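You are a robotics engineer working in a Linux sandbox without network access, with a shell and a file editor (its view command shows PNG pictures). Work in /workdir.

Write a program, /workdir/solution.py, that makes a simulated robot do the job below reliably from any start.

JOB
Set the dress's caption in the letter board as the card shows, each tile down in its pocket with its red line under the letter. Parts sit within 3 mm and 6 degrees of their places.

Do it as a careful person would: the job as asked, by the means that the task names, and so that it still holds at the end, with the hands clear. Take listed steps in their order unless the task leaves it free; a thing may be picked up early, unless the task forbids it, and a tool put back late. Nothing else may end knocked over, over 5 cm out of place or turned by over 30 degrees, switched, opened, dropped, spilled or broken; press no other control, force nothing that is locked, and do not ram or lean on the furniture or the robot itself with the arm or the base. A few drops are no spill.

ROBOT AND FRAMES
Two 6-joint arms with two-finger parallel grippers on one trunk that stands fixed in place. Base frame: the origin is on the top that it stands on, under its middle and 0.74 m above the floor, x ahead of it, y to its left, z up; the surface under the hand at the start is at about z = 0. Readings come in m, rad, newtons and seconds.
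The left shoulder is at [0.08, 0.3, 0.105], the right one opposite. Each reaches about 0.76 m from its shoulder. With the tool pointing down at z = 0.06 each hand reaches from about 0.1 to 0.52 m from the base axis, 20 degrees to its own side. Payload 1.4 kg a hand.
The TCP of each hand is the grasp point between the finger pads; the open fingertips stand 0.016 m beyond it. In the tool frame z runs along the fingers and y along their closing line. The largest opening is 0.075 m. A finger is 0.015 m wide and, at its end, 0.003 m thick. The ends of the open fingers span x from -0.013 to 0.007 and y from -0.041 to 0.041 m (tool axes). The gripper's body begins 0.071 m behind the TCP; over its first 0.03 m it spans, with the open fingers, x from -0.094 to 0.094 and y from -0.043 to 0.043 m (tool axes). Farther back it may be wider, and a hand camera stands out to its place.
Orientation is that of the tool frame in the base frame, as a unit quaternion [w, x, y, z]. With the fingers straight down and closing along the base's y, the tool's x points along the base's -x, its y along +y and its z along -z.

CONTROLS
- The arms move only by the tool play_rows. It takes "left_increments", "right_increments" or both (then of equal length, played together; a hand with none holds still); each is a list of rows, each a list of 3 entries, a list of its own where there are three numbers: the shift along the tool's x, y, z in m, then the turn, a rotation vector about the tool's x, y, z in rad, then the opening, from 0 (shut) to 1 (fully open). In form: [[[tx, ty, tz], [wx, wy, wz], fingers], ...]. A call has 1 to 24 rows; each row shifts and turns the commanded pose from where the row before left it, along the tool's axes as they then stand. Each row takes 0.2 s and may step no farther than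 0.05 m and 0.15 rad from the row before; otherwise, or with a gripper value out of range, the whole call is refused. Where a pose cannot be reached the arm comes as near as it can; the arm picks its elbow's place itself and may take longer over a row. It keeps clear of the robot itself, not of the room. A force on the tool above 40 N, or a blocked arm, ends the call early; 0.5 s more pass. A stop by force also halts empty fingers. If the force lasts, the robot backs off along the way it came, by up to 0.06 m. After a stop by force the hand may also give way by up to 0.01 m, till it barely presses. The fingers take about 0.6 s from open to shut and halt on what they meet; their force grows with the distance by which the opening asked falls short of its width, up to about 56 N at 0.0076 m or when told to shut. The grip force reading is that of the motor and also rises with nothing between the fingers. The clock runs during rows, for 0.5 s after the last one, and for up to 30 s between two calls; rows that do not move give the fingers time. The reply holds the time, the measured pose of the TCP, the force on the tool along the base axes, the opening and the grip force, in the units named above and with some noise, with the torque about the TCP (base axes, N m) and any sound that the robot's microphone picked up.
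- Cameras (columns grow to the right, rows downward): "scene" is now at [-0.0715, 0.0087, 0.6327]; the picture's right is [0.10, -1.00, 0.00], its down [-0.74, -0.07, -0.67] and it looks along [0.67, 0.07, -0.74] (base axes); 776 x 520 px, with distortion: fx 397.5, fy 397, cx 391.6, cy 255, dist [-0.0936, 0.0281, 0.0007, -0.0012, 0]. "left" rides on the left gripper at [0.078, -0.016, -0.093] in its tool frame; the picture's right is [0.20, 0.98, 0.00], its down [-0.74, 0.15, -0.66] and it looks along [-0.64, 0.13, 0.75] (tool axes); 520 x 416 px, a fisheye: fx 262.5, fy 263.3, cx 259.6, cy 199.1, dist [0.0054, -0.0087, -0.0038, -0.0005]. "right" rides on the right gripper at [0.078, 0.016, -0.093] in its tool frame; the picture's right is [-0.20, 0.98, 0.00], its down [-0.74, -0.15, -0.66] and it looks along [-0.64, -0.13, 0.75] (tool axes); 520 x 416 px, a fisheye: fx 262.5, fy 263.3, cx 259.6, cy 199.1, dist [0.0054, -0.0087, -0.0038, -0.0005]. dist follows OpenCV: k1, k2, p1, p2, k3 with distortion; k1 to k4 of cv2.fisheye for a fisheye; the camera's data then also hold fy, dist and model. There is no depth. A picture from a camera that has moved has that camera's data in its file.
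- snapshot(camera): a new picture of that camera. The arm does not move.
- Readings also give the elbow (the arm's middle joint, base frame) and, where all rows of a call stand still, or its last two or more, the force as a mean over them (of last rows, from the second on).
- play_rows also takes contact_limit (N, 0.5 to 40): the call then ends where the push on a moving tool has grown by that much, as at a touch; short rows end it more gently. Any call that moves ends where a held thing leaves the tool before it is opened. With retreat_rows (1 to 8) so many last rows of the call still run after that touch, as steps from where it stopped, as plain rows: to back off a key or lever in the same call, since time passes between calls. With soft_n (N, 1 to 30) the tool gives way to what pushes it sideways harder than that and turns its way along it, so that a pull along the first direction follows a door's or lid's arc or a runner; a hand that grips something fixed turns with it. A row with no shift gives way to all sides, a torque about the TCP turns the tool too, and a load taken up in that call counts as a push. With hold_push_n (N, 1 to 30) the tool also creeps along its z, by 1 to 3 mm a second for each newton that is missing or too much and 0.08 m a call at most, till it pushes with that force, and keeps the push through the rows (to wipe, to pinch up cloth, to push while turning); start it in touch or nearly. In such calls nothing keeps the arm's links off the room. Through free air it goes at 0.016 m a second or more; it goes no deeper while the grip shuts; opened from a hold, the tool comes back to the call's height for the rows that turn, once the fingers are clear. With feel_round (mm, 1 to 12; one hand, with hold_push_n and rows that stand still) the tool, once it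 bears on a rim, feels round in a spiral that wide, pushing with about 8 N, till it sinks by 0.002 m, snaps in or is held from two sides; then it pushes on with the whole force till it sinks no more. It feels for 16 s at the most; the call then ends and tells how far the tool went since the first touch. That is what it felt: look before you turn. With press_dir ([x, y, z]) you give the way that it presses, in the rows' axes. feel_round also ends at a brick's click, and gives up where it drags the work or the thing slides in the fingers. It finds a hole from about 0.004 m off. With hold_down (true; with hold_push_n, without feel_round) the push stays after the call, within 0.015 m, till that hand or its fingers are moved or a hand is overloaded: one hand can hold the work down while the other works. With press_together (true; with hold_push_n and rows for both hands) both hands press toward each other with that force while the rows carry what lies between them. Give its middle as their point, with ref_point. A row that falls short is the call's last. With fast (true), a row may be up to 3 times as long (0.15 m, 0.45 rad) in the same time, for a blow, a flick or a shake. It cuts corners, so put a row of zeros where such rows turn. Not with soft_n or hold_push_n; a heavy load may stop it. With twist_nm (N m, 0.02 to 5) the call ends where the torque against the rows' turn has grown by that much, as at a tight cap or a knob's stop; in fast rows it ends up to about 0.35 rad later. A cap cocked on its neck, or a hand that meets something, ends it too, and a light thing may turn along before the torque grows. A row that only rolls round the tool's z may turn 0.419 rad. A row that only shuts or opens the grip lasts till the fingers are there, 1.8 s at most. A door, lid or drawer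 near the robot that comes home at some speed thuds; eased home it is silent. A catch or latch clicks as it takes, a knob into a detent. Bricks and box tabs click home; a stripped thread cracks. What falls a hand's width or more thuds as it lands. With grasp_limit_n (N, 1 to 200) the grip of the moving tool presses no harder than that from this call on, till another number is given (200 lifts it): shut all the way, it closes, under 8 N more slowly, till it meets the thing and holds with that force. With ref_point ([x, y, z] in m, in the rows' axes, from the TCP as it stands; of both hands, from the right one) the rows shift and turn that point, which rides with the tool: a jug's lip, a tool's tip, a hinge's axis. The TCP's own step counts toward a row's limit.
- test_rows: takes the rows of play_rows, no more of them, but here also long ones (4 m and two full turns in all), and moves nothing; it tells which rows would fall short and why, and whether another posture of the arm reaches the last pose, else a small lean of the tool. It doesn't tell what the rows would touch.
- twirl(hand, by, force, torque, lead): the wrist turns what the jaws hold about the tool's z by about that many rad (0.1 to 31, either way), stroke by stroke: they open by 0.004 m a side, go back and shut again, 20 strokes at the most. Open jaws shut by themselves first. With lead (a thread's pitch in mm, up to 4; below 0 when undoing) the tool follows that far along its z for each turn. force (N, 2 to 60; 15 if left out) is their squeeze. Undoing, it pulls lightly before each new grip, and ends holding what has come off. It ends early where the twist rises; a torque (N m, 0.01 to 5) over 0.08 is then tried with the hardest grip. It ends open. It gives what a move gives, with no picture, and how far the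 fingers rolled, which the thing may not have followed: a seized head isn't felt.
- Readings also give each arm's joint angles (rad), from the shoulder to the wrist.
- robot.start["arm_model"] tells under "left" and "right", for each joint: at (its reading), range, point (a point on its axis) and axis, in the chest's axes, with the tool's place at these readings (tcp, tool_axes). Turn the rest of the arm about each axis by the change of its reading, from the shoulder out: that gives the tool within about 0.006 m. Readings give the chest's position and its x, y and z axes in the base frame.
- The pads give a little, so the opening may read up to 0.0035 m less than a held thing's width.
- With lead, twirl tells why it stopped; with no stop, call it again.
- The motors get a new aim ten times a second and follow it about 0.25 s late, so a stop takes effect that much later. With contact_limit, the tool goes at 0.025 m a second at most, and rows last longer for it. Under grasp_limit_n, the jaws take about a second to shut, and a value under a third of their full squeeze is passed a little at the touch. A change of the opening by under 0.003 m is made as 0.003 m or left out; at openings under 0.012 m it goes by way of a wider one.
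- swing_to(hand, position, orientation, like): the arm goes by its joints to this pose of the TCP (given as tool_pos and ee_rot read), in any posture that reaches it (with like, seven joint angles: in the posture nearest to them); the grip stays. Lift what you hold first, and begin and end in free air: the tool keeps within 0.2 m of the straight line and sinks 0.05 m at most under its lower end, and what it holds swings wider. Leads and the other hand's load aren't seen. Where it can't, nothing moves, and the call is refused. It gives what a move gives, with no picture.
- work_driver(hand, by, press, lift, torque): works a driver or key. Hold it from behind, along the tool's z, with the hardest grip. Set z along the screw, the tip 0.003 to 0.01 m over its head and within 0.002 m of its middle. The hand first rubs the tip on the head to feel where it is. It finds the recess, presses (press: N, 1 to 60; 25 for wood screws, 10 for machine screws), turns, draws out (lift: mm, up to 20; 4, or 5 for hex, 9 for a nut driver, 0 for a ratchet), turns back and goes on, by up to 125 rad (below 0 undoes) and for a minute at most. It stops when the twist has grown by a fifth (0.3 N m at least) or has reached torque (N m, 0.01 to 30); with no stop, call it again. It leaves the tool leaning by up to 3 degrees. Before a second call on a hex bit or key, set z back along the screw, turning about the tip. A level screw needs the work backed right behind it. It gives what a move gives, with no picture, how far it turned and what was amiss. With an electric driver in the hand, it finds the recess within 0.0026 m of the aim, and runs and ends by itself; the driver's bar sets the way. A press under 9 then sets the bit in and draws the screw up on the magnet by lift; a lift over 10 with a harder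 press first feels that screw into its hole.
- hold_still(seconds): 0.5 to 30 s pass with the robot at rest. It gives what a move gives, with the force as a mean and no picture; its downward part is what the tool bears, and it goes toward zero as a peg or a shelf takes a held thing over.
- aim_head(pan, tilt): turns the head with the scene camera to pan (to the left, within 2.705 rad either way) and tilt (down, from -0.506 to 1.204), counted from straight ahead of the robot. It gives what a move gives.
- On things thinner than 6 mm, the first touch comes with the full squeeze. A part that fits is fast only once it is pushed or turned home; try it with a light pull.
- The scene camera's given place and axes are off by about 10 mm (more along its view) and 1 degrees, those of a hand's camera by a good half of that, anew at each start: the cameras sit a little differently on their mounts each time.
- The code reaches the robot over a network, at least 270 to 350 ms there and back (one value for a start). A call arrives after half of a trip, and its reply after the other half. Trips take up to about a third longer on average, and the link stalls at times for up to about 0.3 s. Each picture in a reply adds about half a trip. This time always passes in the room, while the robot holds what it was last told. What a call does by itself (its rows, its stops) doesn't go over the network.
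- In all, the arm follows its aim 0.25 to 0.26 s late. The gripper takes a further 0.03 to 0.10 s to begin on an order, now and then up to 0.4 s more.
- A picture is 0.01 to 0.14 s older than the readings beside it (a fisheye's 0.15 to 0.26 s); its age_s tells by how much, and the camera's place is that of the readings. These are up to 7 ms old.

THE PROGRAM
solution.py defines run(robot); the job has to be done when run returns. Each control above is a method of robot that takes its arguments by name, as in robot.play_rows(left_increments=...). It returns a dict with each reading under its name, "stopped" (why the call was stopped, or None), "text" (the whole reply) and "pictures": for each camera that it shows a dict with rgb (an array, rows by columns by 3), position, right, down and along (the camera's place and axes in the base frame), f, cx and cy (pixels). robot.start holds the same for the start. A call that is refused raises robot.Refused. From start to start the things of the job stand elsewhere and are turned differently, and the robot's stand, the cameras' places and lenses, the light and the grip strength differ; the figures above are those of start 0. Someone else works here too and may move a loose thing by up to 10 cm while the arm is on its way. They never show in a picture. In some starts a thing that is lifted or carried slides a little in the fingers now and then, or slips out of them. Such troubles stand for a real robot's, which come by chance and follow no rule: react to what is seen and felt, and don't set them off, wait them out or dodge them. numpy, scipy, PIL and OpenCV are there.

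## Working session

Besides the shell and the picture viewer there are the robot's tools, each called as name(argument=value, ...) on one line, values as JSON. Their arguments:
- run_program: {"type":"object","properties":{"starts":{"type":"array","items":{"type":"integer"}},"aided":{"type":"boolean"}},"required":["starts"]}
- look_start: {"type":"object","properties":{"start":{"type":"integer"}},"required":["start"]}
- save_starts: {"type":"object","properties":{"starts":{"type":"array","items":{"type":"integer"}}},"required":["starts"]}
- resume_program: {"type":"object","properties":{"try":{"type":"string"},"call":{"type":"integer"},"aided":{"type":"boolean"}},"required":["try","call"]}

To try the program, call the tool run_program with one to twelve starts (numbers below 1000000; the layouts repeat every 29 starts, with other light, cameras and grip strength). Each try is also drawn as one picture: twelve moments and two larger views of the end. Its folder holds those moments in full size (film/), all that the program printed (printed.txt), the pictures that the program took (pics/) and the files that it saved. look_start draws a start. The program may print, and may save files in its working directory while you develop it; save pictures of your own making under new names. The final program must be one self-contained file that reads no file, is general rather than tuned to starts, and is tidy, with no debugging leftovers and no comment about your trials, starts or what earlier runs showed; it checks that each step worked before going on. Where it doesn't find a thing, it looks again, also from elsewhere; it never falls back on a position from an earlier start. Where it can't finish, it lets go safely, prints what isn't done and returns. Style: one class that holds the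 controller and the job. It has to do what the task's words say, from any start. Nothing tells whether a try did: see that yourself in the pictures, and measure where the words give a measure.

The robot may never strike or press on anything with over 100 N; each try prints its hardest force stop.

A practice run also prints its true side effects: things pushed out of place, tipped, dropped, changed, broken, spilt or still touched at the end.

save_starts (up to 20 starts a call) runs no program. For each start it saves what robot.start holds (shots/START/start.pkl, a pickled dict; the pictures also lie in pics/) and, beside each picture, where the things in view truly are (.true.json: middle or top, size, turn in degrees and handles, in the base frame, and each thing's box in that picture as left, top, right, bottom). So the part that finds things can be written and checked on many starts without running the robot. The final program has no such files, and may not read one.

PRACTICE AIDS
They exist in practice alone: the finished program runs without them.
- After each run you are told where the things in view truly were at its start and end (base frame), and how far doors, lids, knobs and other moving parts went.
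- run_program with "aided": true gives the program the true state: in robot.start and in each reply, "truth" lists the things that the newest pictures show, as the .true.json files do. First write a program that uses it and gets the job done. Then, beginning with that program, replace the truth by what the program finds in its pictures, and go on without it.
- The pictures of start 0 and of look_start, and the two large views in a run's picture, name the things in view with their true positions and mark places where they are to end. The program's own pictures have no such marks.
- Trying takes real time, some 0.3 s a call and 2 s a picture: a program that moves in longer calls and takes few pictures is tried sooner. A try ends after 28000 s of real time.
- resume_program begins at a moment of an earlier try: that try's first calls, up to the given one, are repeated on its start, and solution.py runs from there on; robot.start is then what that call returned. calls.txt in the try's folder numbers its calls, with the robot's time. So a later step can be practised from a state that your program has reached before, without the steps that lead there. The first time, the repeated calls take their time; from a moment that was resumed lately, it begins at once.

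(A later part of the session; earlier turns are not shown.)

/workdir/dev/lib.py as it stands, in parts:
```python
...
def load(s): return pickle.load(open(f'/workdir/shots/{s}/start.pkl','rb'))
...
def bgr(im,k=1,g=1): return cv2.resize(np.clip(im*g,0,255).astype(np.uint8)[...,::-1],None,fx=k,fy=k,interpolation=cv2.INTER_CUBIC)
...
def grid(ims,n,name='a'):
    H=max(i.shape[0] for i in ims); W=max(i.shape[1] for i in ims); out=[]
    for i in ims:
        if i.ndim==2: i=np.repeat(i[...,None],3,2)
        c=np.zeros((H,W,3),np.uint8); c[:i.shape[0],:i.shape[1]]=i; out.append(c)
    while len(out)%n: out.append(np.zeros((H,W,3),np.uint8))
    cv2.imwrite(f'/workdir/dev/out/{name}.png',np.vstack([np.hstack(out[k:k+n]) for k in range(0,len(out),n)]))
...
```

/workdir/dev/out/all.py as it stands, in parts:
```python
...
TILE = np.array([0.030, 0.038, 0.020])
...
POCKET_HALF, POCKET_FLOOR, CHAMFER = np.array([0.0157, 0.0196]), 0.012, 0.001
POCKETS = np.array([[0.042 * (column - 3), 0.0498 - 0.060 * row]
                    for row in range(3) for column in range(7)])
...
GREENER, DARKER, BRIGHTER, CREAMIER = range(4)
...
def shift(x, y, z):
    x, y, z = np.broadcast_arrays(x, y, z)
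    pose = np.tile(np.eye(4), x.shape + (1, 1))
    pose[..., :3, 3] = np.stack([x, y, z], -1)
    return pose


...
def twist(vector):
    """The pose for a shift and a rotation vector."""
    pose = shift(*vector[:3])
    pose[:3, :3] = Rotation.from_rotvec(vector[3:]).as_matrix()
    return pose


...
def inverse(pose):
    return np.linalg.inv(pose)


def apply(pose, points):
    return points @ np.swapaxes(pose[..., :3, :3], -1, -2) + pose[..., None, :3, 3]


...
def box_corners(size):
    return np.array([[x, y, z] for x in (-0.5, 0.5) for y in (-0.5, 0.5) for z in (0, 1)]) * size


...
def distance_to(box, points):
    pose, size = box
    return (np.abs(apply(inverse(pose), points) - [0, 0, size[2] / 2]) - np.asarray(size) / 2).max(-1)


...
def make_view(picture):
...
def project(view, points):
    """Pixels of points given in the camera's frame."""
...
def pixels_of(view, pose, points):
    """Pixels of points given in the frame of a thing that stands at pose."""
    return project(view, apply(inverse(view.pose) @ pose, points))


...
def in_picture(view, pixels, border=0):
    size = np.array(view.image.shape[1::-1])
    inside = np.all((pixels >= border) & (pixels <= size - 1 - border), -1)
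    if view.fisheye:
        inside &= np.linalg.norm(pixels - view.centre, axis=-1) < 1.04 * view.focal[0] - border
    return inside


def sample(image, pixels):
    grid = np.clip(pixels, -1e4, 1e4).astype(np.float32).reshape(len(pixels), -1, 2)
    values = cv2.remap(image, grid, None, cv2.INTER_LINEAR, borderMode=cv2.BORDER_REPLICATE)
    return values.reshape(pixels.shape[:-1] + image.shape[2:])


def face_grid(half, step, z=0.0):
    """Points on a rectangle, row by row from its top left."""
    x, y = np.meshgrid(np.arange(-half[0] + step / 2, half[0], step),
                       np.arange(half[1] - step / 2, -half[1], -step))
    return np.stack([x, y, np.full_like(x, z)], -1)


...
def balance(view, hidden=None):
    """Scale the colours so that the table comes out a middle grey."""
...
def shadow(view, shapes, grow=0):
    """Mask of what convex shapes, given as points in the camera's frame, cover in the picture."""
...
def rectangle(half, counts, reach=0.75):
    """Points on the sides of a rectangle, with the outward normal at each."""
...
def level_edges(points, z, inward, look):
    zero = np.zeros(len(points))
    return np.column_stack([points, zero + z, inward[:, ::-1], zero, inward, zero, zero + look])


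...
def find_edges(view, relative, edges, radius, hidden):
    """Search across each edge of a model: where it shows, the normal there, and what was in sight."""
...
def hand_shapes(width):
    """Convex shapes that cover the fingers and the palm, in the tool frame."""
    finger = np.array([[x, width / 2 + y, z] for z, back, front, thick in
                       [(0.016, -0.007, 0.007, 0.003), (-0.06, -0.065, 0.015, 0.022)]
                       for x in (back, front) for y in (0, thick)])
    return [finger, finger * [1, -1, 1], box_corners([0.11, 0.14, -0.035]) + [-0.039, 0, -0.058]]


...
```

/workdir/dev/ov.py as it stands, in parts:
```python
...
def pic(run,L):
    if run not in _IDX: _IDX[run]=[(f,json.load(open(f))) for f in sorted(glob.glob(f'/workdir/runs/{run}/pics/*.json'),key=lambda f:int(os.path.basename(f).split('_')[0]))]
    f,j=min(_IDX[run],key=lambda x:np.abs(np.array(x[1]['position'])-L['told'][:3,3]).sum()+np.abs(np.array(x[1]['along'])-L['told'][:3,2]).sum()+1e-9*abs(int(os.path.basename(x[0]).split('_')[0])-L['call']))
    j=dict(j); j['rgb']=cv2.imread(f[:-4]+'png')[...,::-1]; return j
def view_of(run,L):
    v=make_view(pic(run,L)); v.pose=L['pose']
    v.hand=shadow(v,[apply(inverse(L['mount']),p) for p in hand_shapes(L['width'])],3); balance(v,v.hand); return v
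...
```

View /workdir/dev/out/a.png

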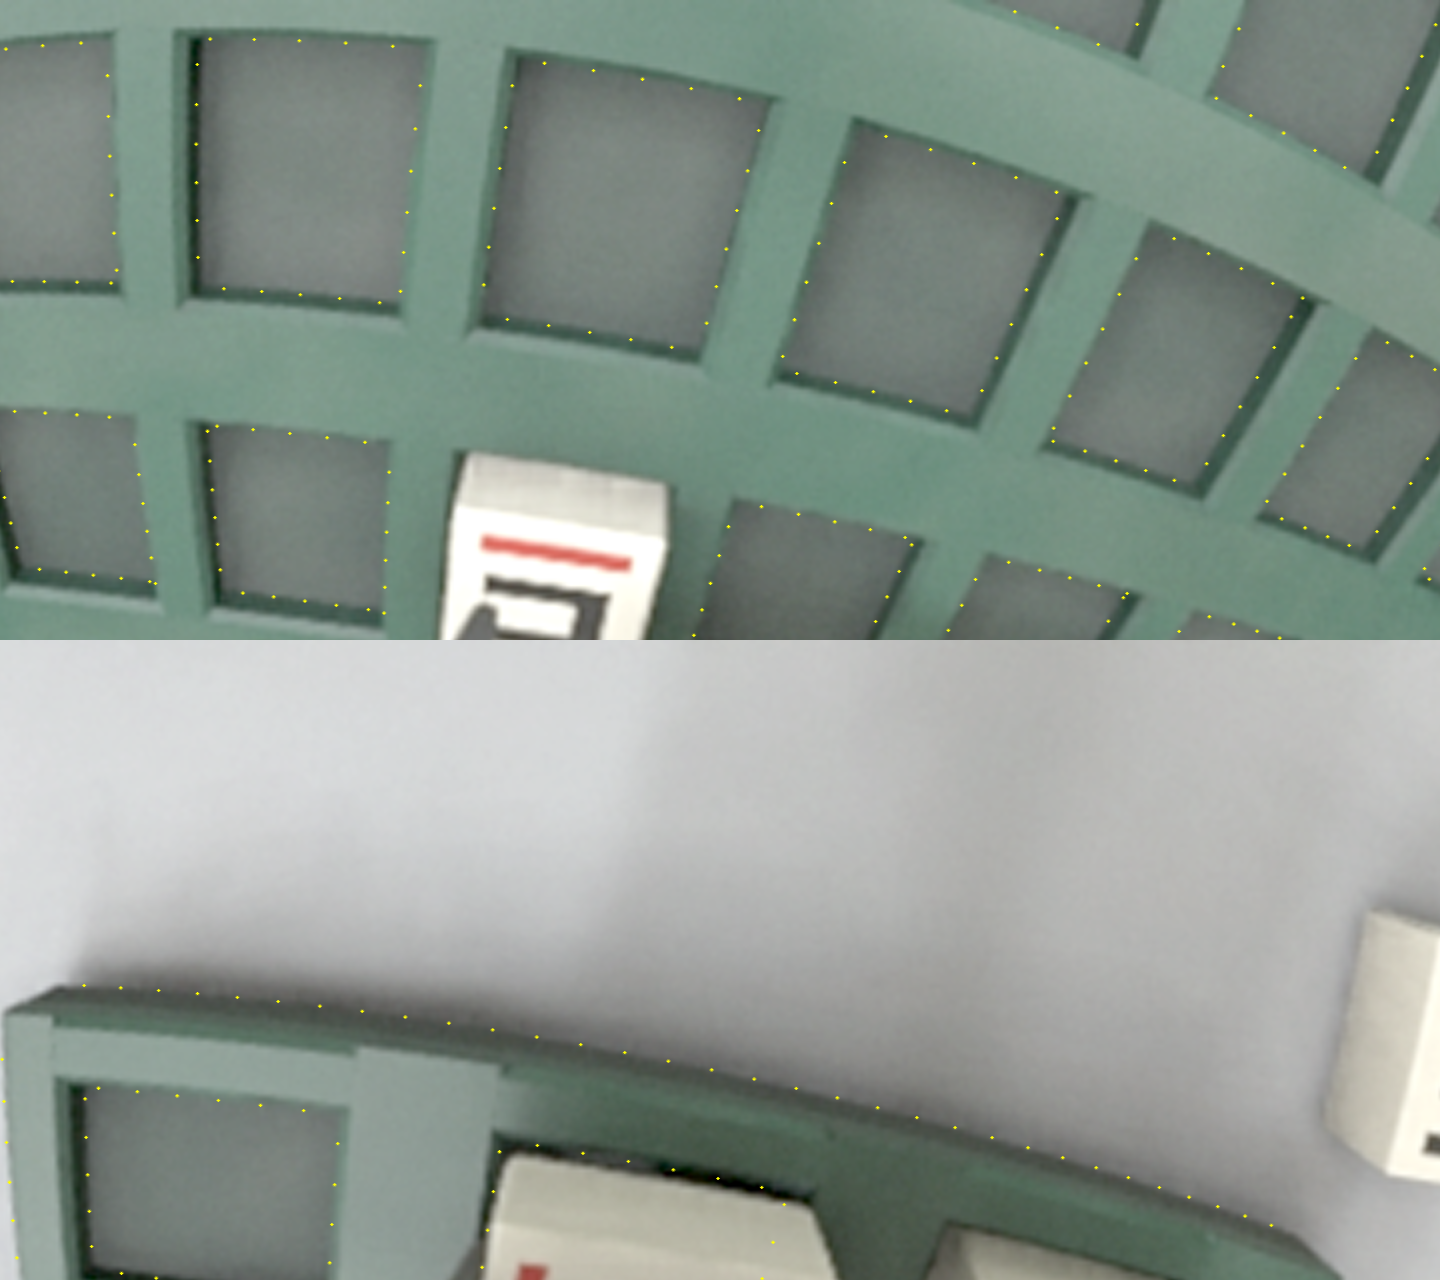

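```bash
cd /workdir/dev; cat > mkviews.py <<'EOF'
from ov import *
run=sys.argv[1]; last=int(sys.argv[2]); log=pickle.load(open(f'/workdir/runs/{run}/log.pkl','rb')); out=[]
for L in log:
    if L['call']>last: break
    j=pic(run,L); out.append((L,j))
pickle.dump(out,open(f'out/V_{run}.pkl','wb')); print(len(out))
EOF
python mkviews.py 012_start1 830
cat > cb4.py <<'EOF'
from ov import *
V=pickle.load(open('out/V_012_start1.pkl','rb'))
names='py y0 x0 hx hy floor cw ch bx by foot oc top'.split()
p0=np.array([.06,.0498,0,.0157,.0196,.012,.001,.001,.151,.1,0,.0005,.0185])
def model(p,eye,empty,ref=None):
    py,y0,x0,hx,hy,fl,cw,ch,bx,by,foot,oc,top=p
    pts,n=rectangle(np.array([bx,by]),(48,32),.96)
    out=((eye[:2]-pts)*n).sum(1)>0 if ref is None else ref[0]
    o=level_edges(pts,np.where(out,foot,top-oc),-n,DARKER); cat=[np.where(out,0,1)]
    C=np.array([[x0+.042*(k%7-3),y0-py*(k//7)] for k in empty]).reshape(-1,2)
    pts,n=rectangle(np.array([hx,hy]),(5,6)); c=np.repeat(C,len(pts),0); pts=c+np.tile(pts,(len(empty),1)); n=np.tile(n,(len(empty),1))
    b=((eye[:2]-pts)*n).sum(1); above=eye[2]-top
    reg=np.where(b<0,2,np.where(b*ch>above*cw,4,3)) if ref is None else ref[1]
    z=np.choose(reg-2,[fl,top-ch,top]); pts=pts+n*cw*(reg==4)[:,None]
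    at=pts+(eye[:2]-pts)*((top-z)/(eye[2]-z))[:,None]
    seen=np.all(np.abs(at-c)<np.array([hx,hy])+1.01*cw,1) if ref is None else ref[2]
    return np.concatenate([o,level_edges(pts,z,n,GREENER)[seen]]),np.r_[cat[0],reg[seen]],(out,reg,seen)
D=[]
for L,j in V:
    if not L['seen']: continue
    v=make_view(j); v.pose=L['pose']; hand=shadow(v,[apply(inverse(L['mount']),q) for q in hand_shapes(L['width'])],3); balance(v,hand)
    ts=[L['board']@shift(*POCKETS[k],POCKET_FLOOR) for k in L['filled']]+L['tiles']+([L['tool']@L['grip']] if L['grip'] is not None else [])
    hid=hand|shadow(v,[apply(inverse(v.pose)@T,box_corners(TILE)) for T in ts],4)
    D.append([v,hid,inverse(v.pose)@L['board'],[k for k in range(21) if k not in L['filled']]])
D=D[::2]; print(len(D))
p=p0.copy(); free=[0,1,2,3,4,5,6,7,8,9,10,11]
for it in range(6):
    H=np.zeros((13,13)); g=np.zeros(13); res=[]; cats=[]
    for d in D:
        v,hid,rel,empty=d; eye=inverse(rel)[:3,3]; E,cat,ref=model(p,eye,empty)
        px,nn,f,vis=find_edges(v,rel,E,3,hid)
        r=lambda p,T:((project(v,apply(T,model(p,eye,empty,ref)[0][:,:3]))-px)*nn).sum(1)[f]
        r0=r(p,rel); A=np.stack([(r(p,rel@twist(e))-r0)/1e-6 for e in 1e-6*np.eye(6)],1); B=np.stack([(r(p+e,rel)-r0)/1e-6 for e in 1e-6*np.eye(13)],1)
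        w=1/(1+(r0/0.8)**2)**2; AA=A.T@(A*w[:,None])+np.eye(6); K=np.linalg.inv(AA); AB=A.T@(B*w[:,None])
        H+=B.T@(B*w[:,None])-AB.T@K@AB; g+=B.T@(w*r0)-AB.T@K@(A.T@(w*r0)); d.append((K,AB,A.T@(w*r0))); res+=list(r0); cats+=list(cat[f])
    dp=np.zeros(13); dp[free]=-np.linalg.solve(H[np.ix_(free,free)]+np.eye(len(free))*1e5,g[free]); p+=dp
    for d in D: K,AB,a=d.pop(); d[2]=d[2]@twist(-K@(a+AB@dp))
    res=np.array(res); cats=np.array(cats)
    print(dict(zip(names,np.round(p*1e3,2).tolist())),[(int((cats==k).sum()),round(float(np.median(res[cats==k])),2),round(float(np.median(abs(res[cats==k]))),2)) for k in range(5)])
EOF
time python cb4.py
```

```text
260
88
{'py': 59.99, 'y0': 49.76, 'x0': 0.13, 'hx': 15.56, 'hy': 19.46, 'floor': 12.49, 'cw': 0.87, 'ch': 1.05, 'bx': 151.08, 'by': 99.89, 'foot': 1.23, 'oc': 0.74, 'top': 18.5} [(1537, -0.09, 0.15), (3315, -0.23, 0.36), (5879, -0.1, 0.35), (3150, 0.09, 0.42), (1127, -0.16, 0.47)]
{'py': 59.98, 'y0': 49.72, 'x0': 0.19, 'hx': 15.52, 'hy': 19.42, 'floor': 12.59, 'cw': 0.97, 'ch': 1.09, 'bx': 151.05, 'by': 99.85, 'foot': 1.62, 'oc': 0.91, 'top': 18.5} [(1539, -0.01, 0.07), (3325, -0.07, 0.18), (5946, -0.05, 0.24), (2861, 0.08, 0.28), (1447, -0.15, 0.35)]
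{'py': 59.97, 'y0': 49.71, 'x0': 0.22, 'hx': 15.49, 'hy': 19.41, 'floor': 12.74, 'cw': 0.87, 'ch': 1.03, 'bx': 151.03, 'by': 99.84, 'foot': 1.89, 'oc': 0.87, 'top': 18.5} [(1534, -0.01, 0.07), (3335, -0.03, 0.16), (5974, -0.04, 0.23), (2956, 0.05, 0.27), (1338, -0.03, 0.3)]
{'py': 59.97, 'y0': 49.69, 'x0': 0.23, 'hx': 15.49, 'hy': 19.4, 'floor': 12.7, 'cw': 0.97, 'ch': 1.09, 'bx': 151.01, 'by': 99.84, 'foot': 1.89, 'oc': 0.96, 'top': 18.5} [(1532, 0.0, 0.08), (3340, -0.02, 0.15), (5968, -0.04, 0.22), (2886, 0.06, 0.25), (1424, -0.02, 0.3)]
{'py': 59.97, 'y0': 49.69, 'x0': 0.24, 'hx': 15.48, 'hy': 19.39, 'floor': 12.79, 'cw': 0.88, 'ch': 1.04, 'bx': 151.0, 'by': 99.84, 'foot': 1.99, 'oc': 0.89, 'top': 18.5} [(1532, 0.01, 0.08), (3337, -0.02, 0.15), (5976, -0.04, 0.22), (2990, 0.05, 0.26), (1320, 0.02, 0.29)]
{'py': 59.97, 'y0': 49.68, 'x0': 0.24, 'hx': 15.48, 'hy': 19.4, 'floor': 12.73, 'cw': 0.98, 'ch': 1.09, 'bx': 150.99, 'by': 99.84, 'foot': 1.92, 'oc': 0.97, 'top': 18.5} [(1532, 0.01, 0.08), (3337, -0.01, 0.15), (5978, -0.04, 0.22), (2887, 0.07, 0.25), (1425, -0.01, 0.29)]
real	0m11.500s
user	0m11.159s
sys	0m0.544s
```

```bash
cd /workdir/dev; cat > a5.py <<'EOF'
from ov import *
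run='012_start1'; log=pickle.load(open(f'/workdir/runs/{run}/log.pkl','rb')); ims=[]
for c in [600,731,169,117,613,288]:
    L=min(log,key=lambda l:abs(l['call']-c)); v=view_of(run,L); k=4
    ims.append(bgr(v.image[105:225,205:325],k,1.3))
grid(ims,3)
EOF
python a5.py
```

```text
(no output)
```

View /workdir/dev/out/a.png

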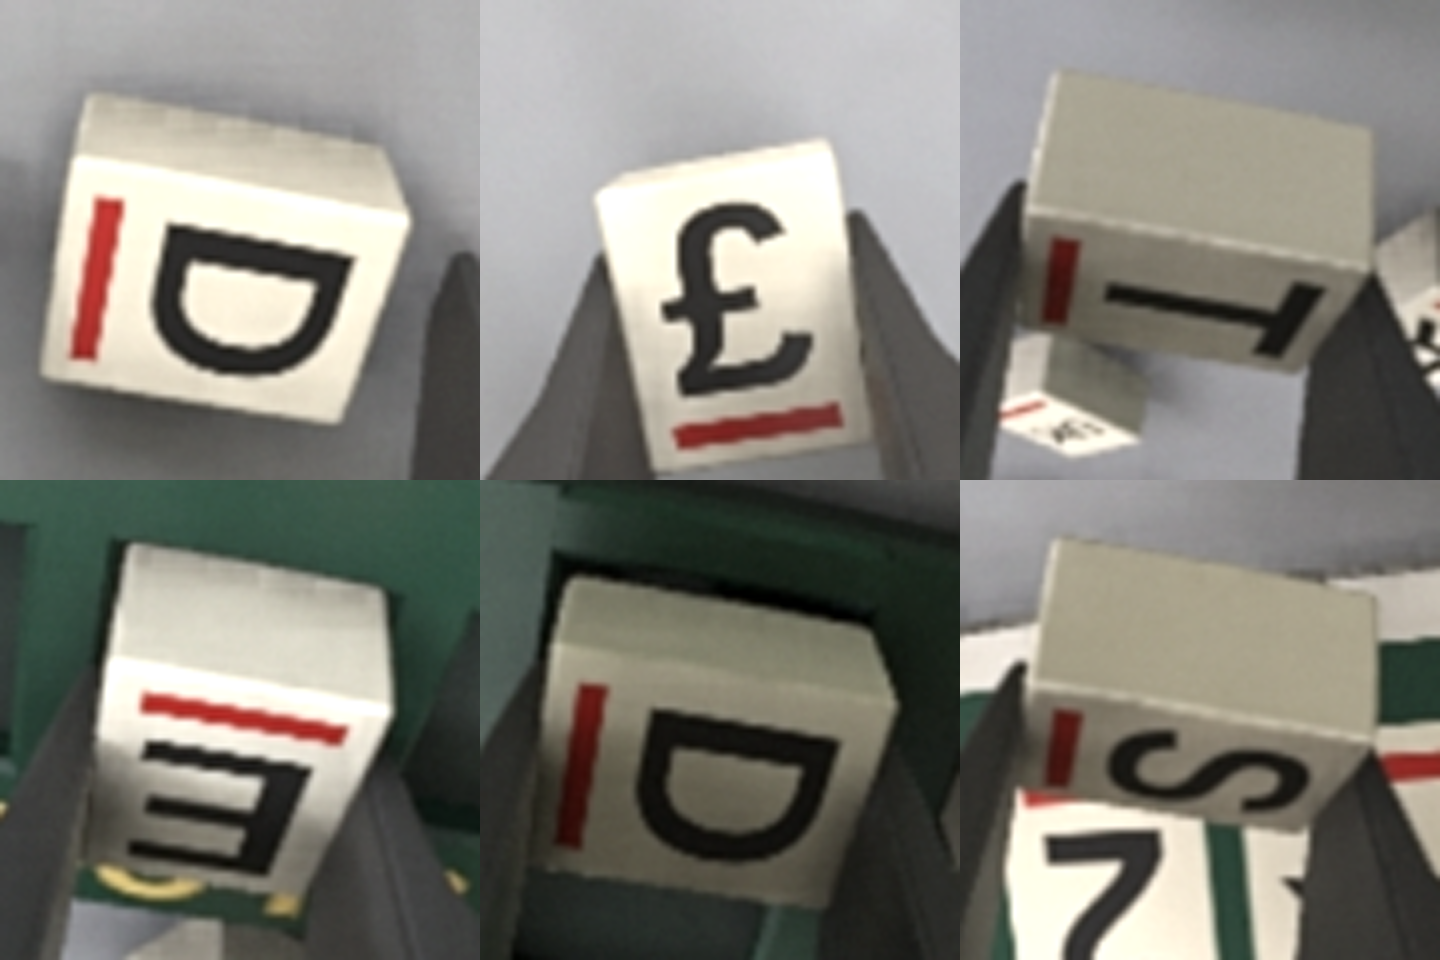

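```bash
cd /workdir/dev; cat > a6.py <<'EOF'
from ov import *
V=pickle.load(open('out/V_012_start1.pkl','rb'))
for L,j in V[::7]:
    v=make_view(j); v.pose=L['pose']; hand=shadow(v,[apply(inverse(L['mount']),q) for q in hand_shapes(L['width'])],3)
    T=face_grid([0.25,0.45],0.01).reshape(-1,3)+[0.38,0,0]; T=T[distance_to((L['board'],[.32,.22,.02]),T)>0.02]
    px=pixels_of(v,np.eye(4),T); k=in_picture(v,px,4)&(sample(hand,px)==0); c=sample(v.image,px)[k]
    raw=v.image.copy(); balance(v,hand); g=v.image.sum((0,1))/raw.sum((0,1))
    if len(c)>10: m=np.median(c,0); print(L['call'],L['arm'],len(c),m,(m/m.mean()).round(3),'gain',(g/g.mean()).round(3),g.mean().round(2),'mean',raw.mean().round())
EOF
python a6.py
```

```text
7 left 720 [148.4375 146.4258 142.9072] [1.017 1.003 0.979] gain [0.983 0.995 1.022] 0.96 mean 113.0
29 left 1662 [174.9336 172.6094 168.3438] [1.017 1.004 0.979] gain [0.984 0.995 1.021] 0.81 mean 116.0
47 right 1316 [151.     146.4082 141.2671] [1.033 1.001 0.966] gain [0.968 0.998 1.034] 0.96 mean 118.0
61 right 1282 [139.3125 133.8145 127.9209] [1.042 1.001 0.957] gain [0.958 0.998 1.043] 1.06 mean 103.0
78 right 1242 [145.0928 140.1426 134.8311] [1.036 1.001 0.963] gain [0.966 0.996 1.038] 1.01 mean 103.0
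96 left 908 [180.7832 178.2563 174.9121] [1.016 1.002 0.983] gain [0.983 0.999 1.018] 0.78 mean 110.0
119 left 571 [138.625  135.8096 129.4688] [1.03  1.009 0.962] gain [0.962 0.994 1.044] 1.0 mean 79.0
141 left 514 [185.792  182.9531 180.1016] [1.016 1.    0.984] gain [0.979 1.    1.021] 0.76 mean 88.0
163 left 1114 [164.3354 161.0439 154.3281] [1.028 1.007 0.965] gain [0.974 0.995 1.031] 0.86 mean 116.0
188 left 1189 [192.6875 190.     186.375 ] [1.016 1.002 0.983] gain [0.982 0.998 1.019] 0.73 mean 102.0
213 left 882 [181.877  178.8301 175.4053] [1.018 1.001 0.982] gain [0.982 0.999 1.018] 0.78 mean 97.0
234 right 1123 [147.6797 142.7334 137.8438] [1.035 1.    0.966] gain [0.966 0.997 1.037] 0.99 mean 106.0
262 left 367 [192.8262 190.375  187.5156] [1.014 1.001 0.986] gain [0.98  0.997 1.023] 0.74 mean 91.0
282 left 573 [156.4023 154.2246 148.2578] [1.022 1.008 0.969] gain [0.982 0.994 1.025] 0.88 mean 101.0
304 left 1246 [189.5317 186.7969 183.4092] [1.016 1.001 0.983] gain [0.983 0.999 1.018] 0.75 mean 101.0
323 left 116 [152.4517 149.8511 146.3369] [1.019 1.002 0.979] gain [0.983 0.995 1.022] 0.97 mean 110.0
345 left 819 [163.3438 160.457  156.0645] [1.021 1.003 0.976] gain [0.974 1.001 1.025] 0.84 mean 117.0
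370 left 863 [149.875  146.5879 141.1758] [1.027 1.005 0.968] gain [0.973 0.993 1.034] 0.94 mean 93.0
392 left 529 [169.1367 165.667  160.2363] [1.025 1.004 0.971] gain [0.972 0.996 1.032] 0.83 mean 135.0
415 left 510 [145.9546 143.5879 139.9541] [1.019 1.003 0.978] gain [0.981 0.996 1.023] 0.98 mean 112.0
438 left 453 [170.2637 167.9375 164.4238] [1.016 1.002 0.981] gain [0.976 0.998 1.026] 0.84 mean 99.0
459 right 817 [164.7754 159.     153.2188] [1.036 1.    0.964] gain [0.965 1.    1.035] 0.89 mean 113.0
481 left 403 [186.416  184.0117 179.9004] [1.016 1.003 0.981] gain [0.982 0.997 1.022] 0.76 mean 120.0
503 right 1148 [146.833  142.1182 137.3594] [1.033 1.    0.967] gain [0.969 0.998 1.033] 0.99 mean 111.0
527 right 470 [135.875  130.6582 125.7188] [1.039 0.999 0.962] gain [0.956 0.998 1.046] 1.07 mean 88.0
549 right 579 [122.5605 117.8125 110.9688] [1.047 1.006 0.948] gain [0.956 0.992 1.052] 1.21 mean 90.0
573 right 584 [151.0215 145.8809 140.2192] [1.036 1.001 0.962] gain [0.963 0.997 1.04 ] 0.96 mean 105.0
597 left 773 [164.125  162.0156 159.0156] [1.015 1.002 0.983] gain [0.983 0.999 1.017] 0.87 mean 126.0
620 left 408 [179.0513 175.6045 171.3525] [1.021 1.002 0.977] gain [0.978 0.996 1.026] 0.78 mean 110.0
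642 left 327 [161.2129 158.4375 154.5059] [1.02  1.002 0.978] gain [0.979 0.997 1.024] 0.89 mean 125.0
665 left 653 [170.0391 167.0938 164.0234] [1.018 1.    0.982] gain [0.978 0.997 1.025] 0.83 mean 106.0
687 left 745 [157.3359 154.5938 151.5625] [1.018 1.001 0.981] gain [0.977 1.    1.023] 0.89 mean 113.0
709 left 355 [178.1387 175.4922 172.6328] [1.015 1.    0.984] gain [0.972 0.994 1.034] 0.81 mean 100.0
731 right 752 [168.1953 163.0405 157.4424] [1.033 1.001 0.967] gain [0.968 0.997 1.036] 0.86 mean 126.0
756 right 520 [140.7695 135.9512 129.8516] [1.039 1.003 0.958] gain [0.961 0.998 1.042] 1.03 mean 99.0
777 right 454 [143.3774 139.     133.3037] [1.035 1.003 0.962] gain [0.967 0.992 1.041] 0.98 mean 87.0
801 right 1406 [139.8799 134.7812 127.999 ] [1.042 1.004 0.954] gain [0.926 0.975 1.099] 0.97 mean 98.0
829 right 1416 [132.1328 126.7188 120.9287] [1.044 1.001 0.955] gain [0.944 0.993 1.063] 1.11 mean 89.0
```

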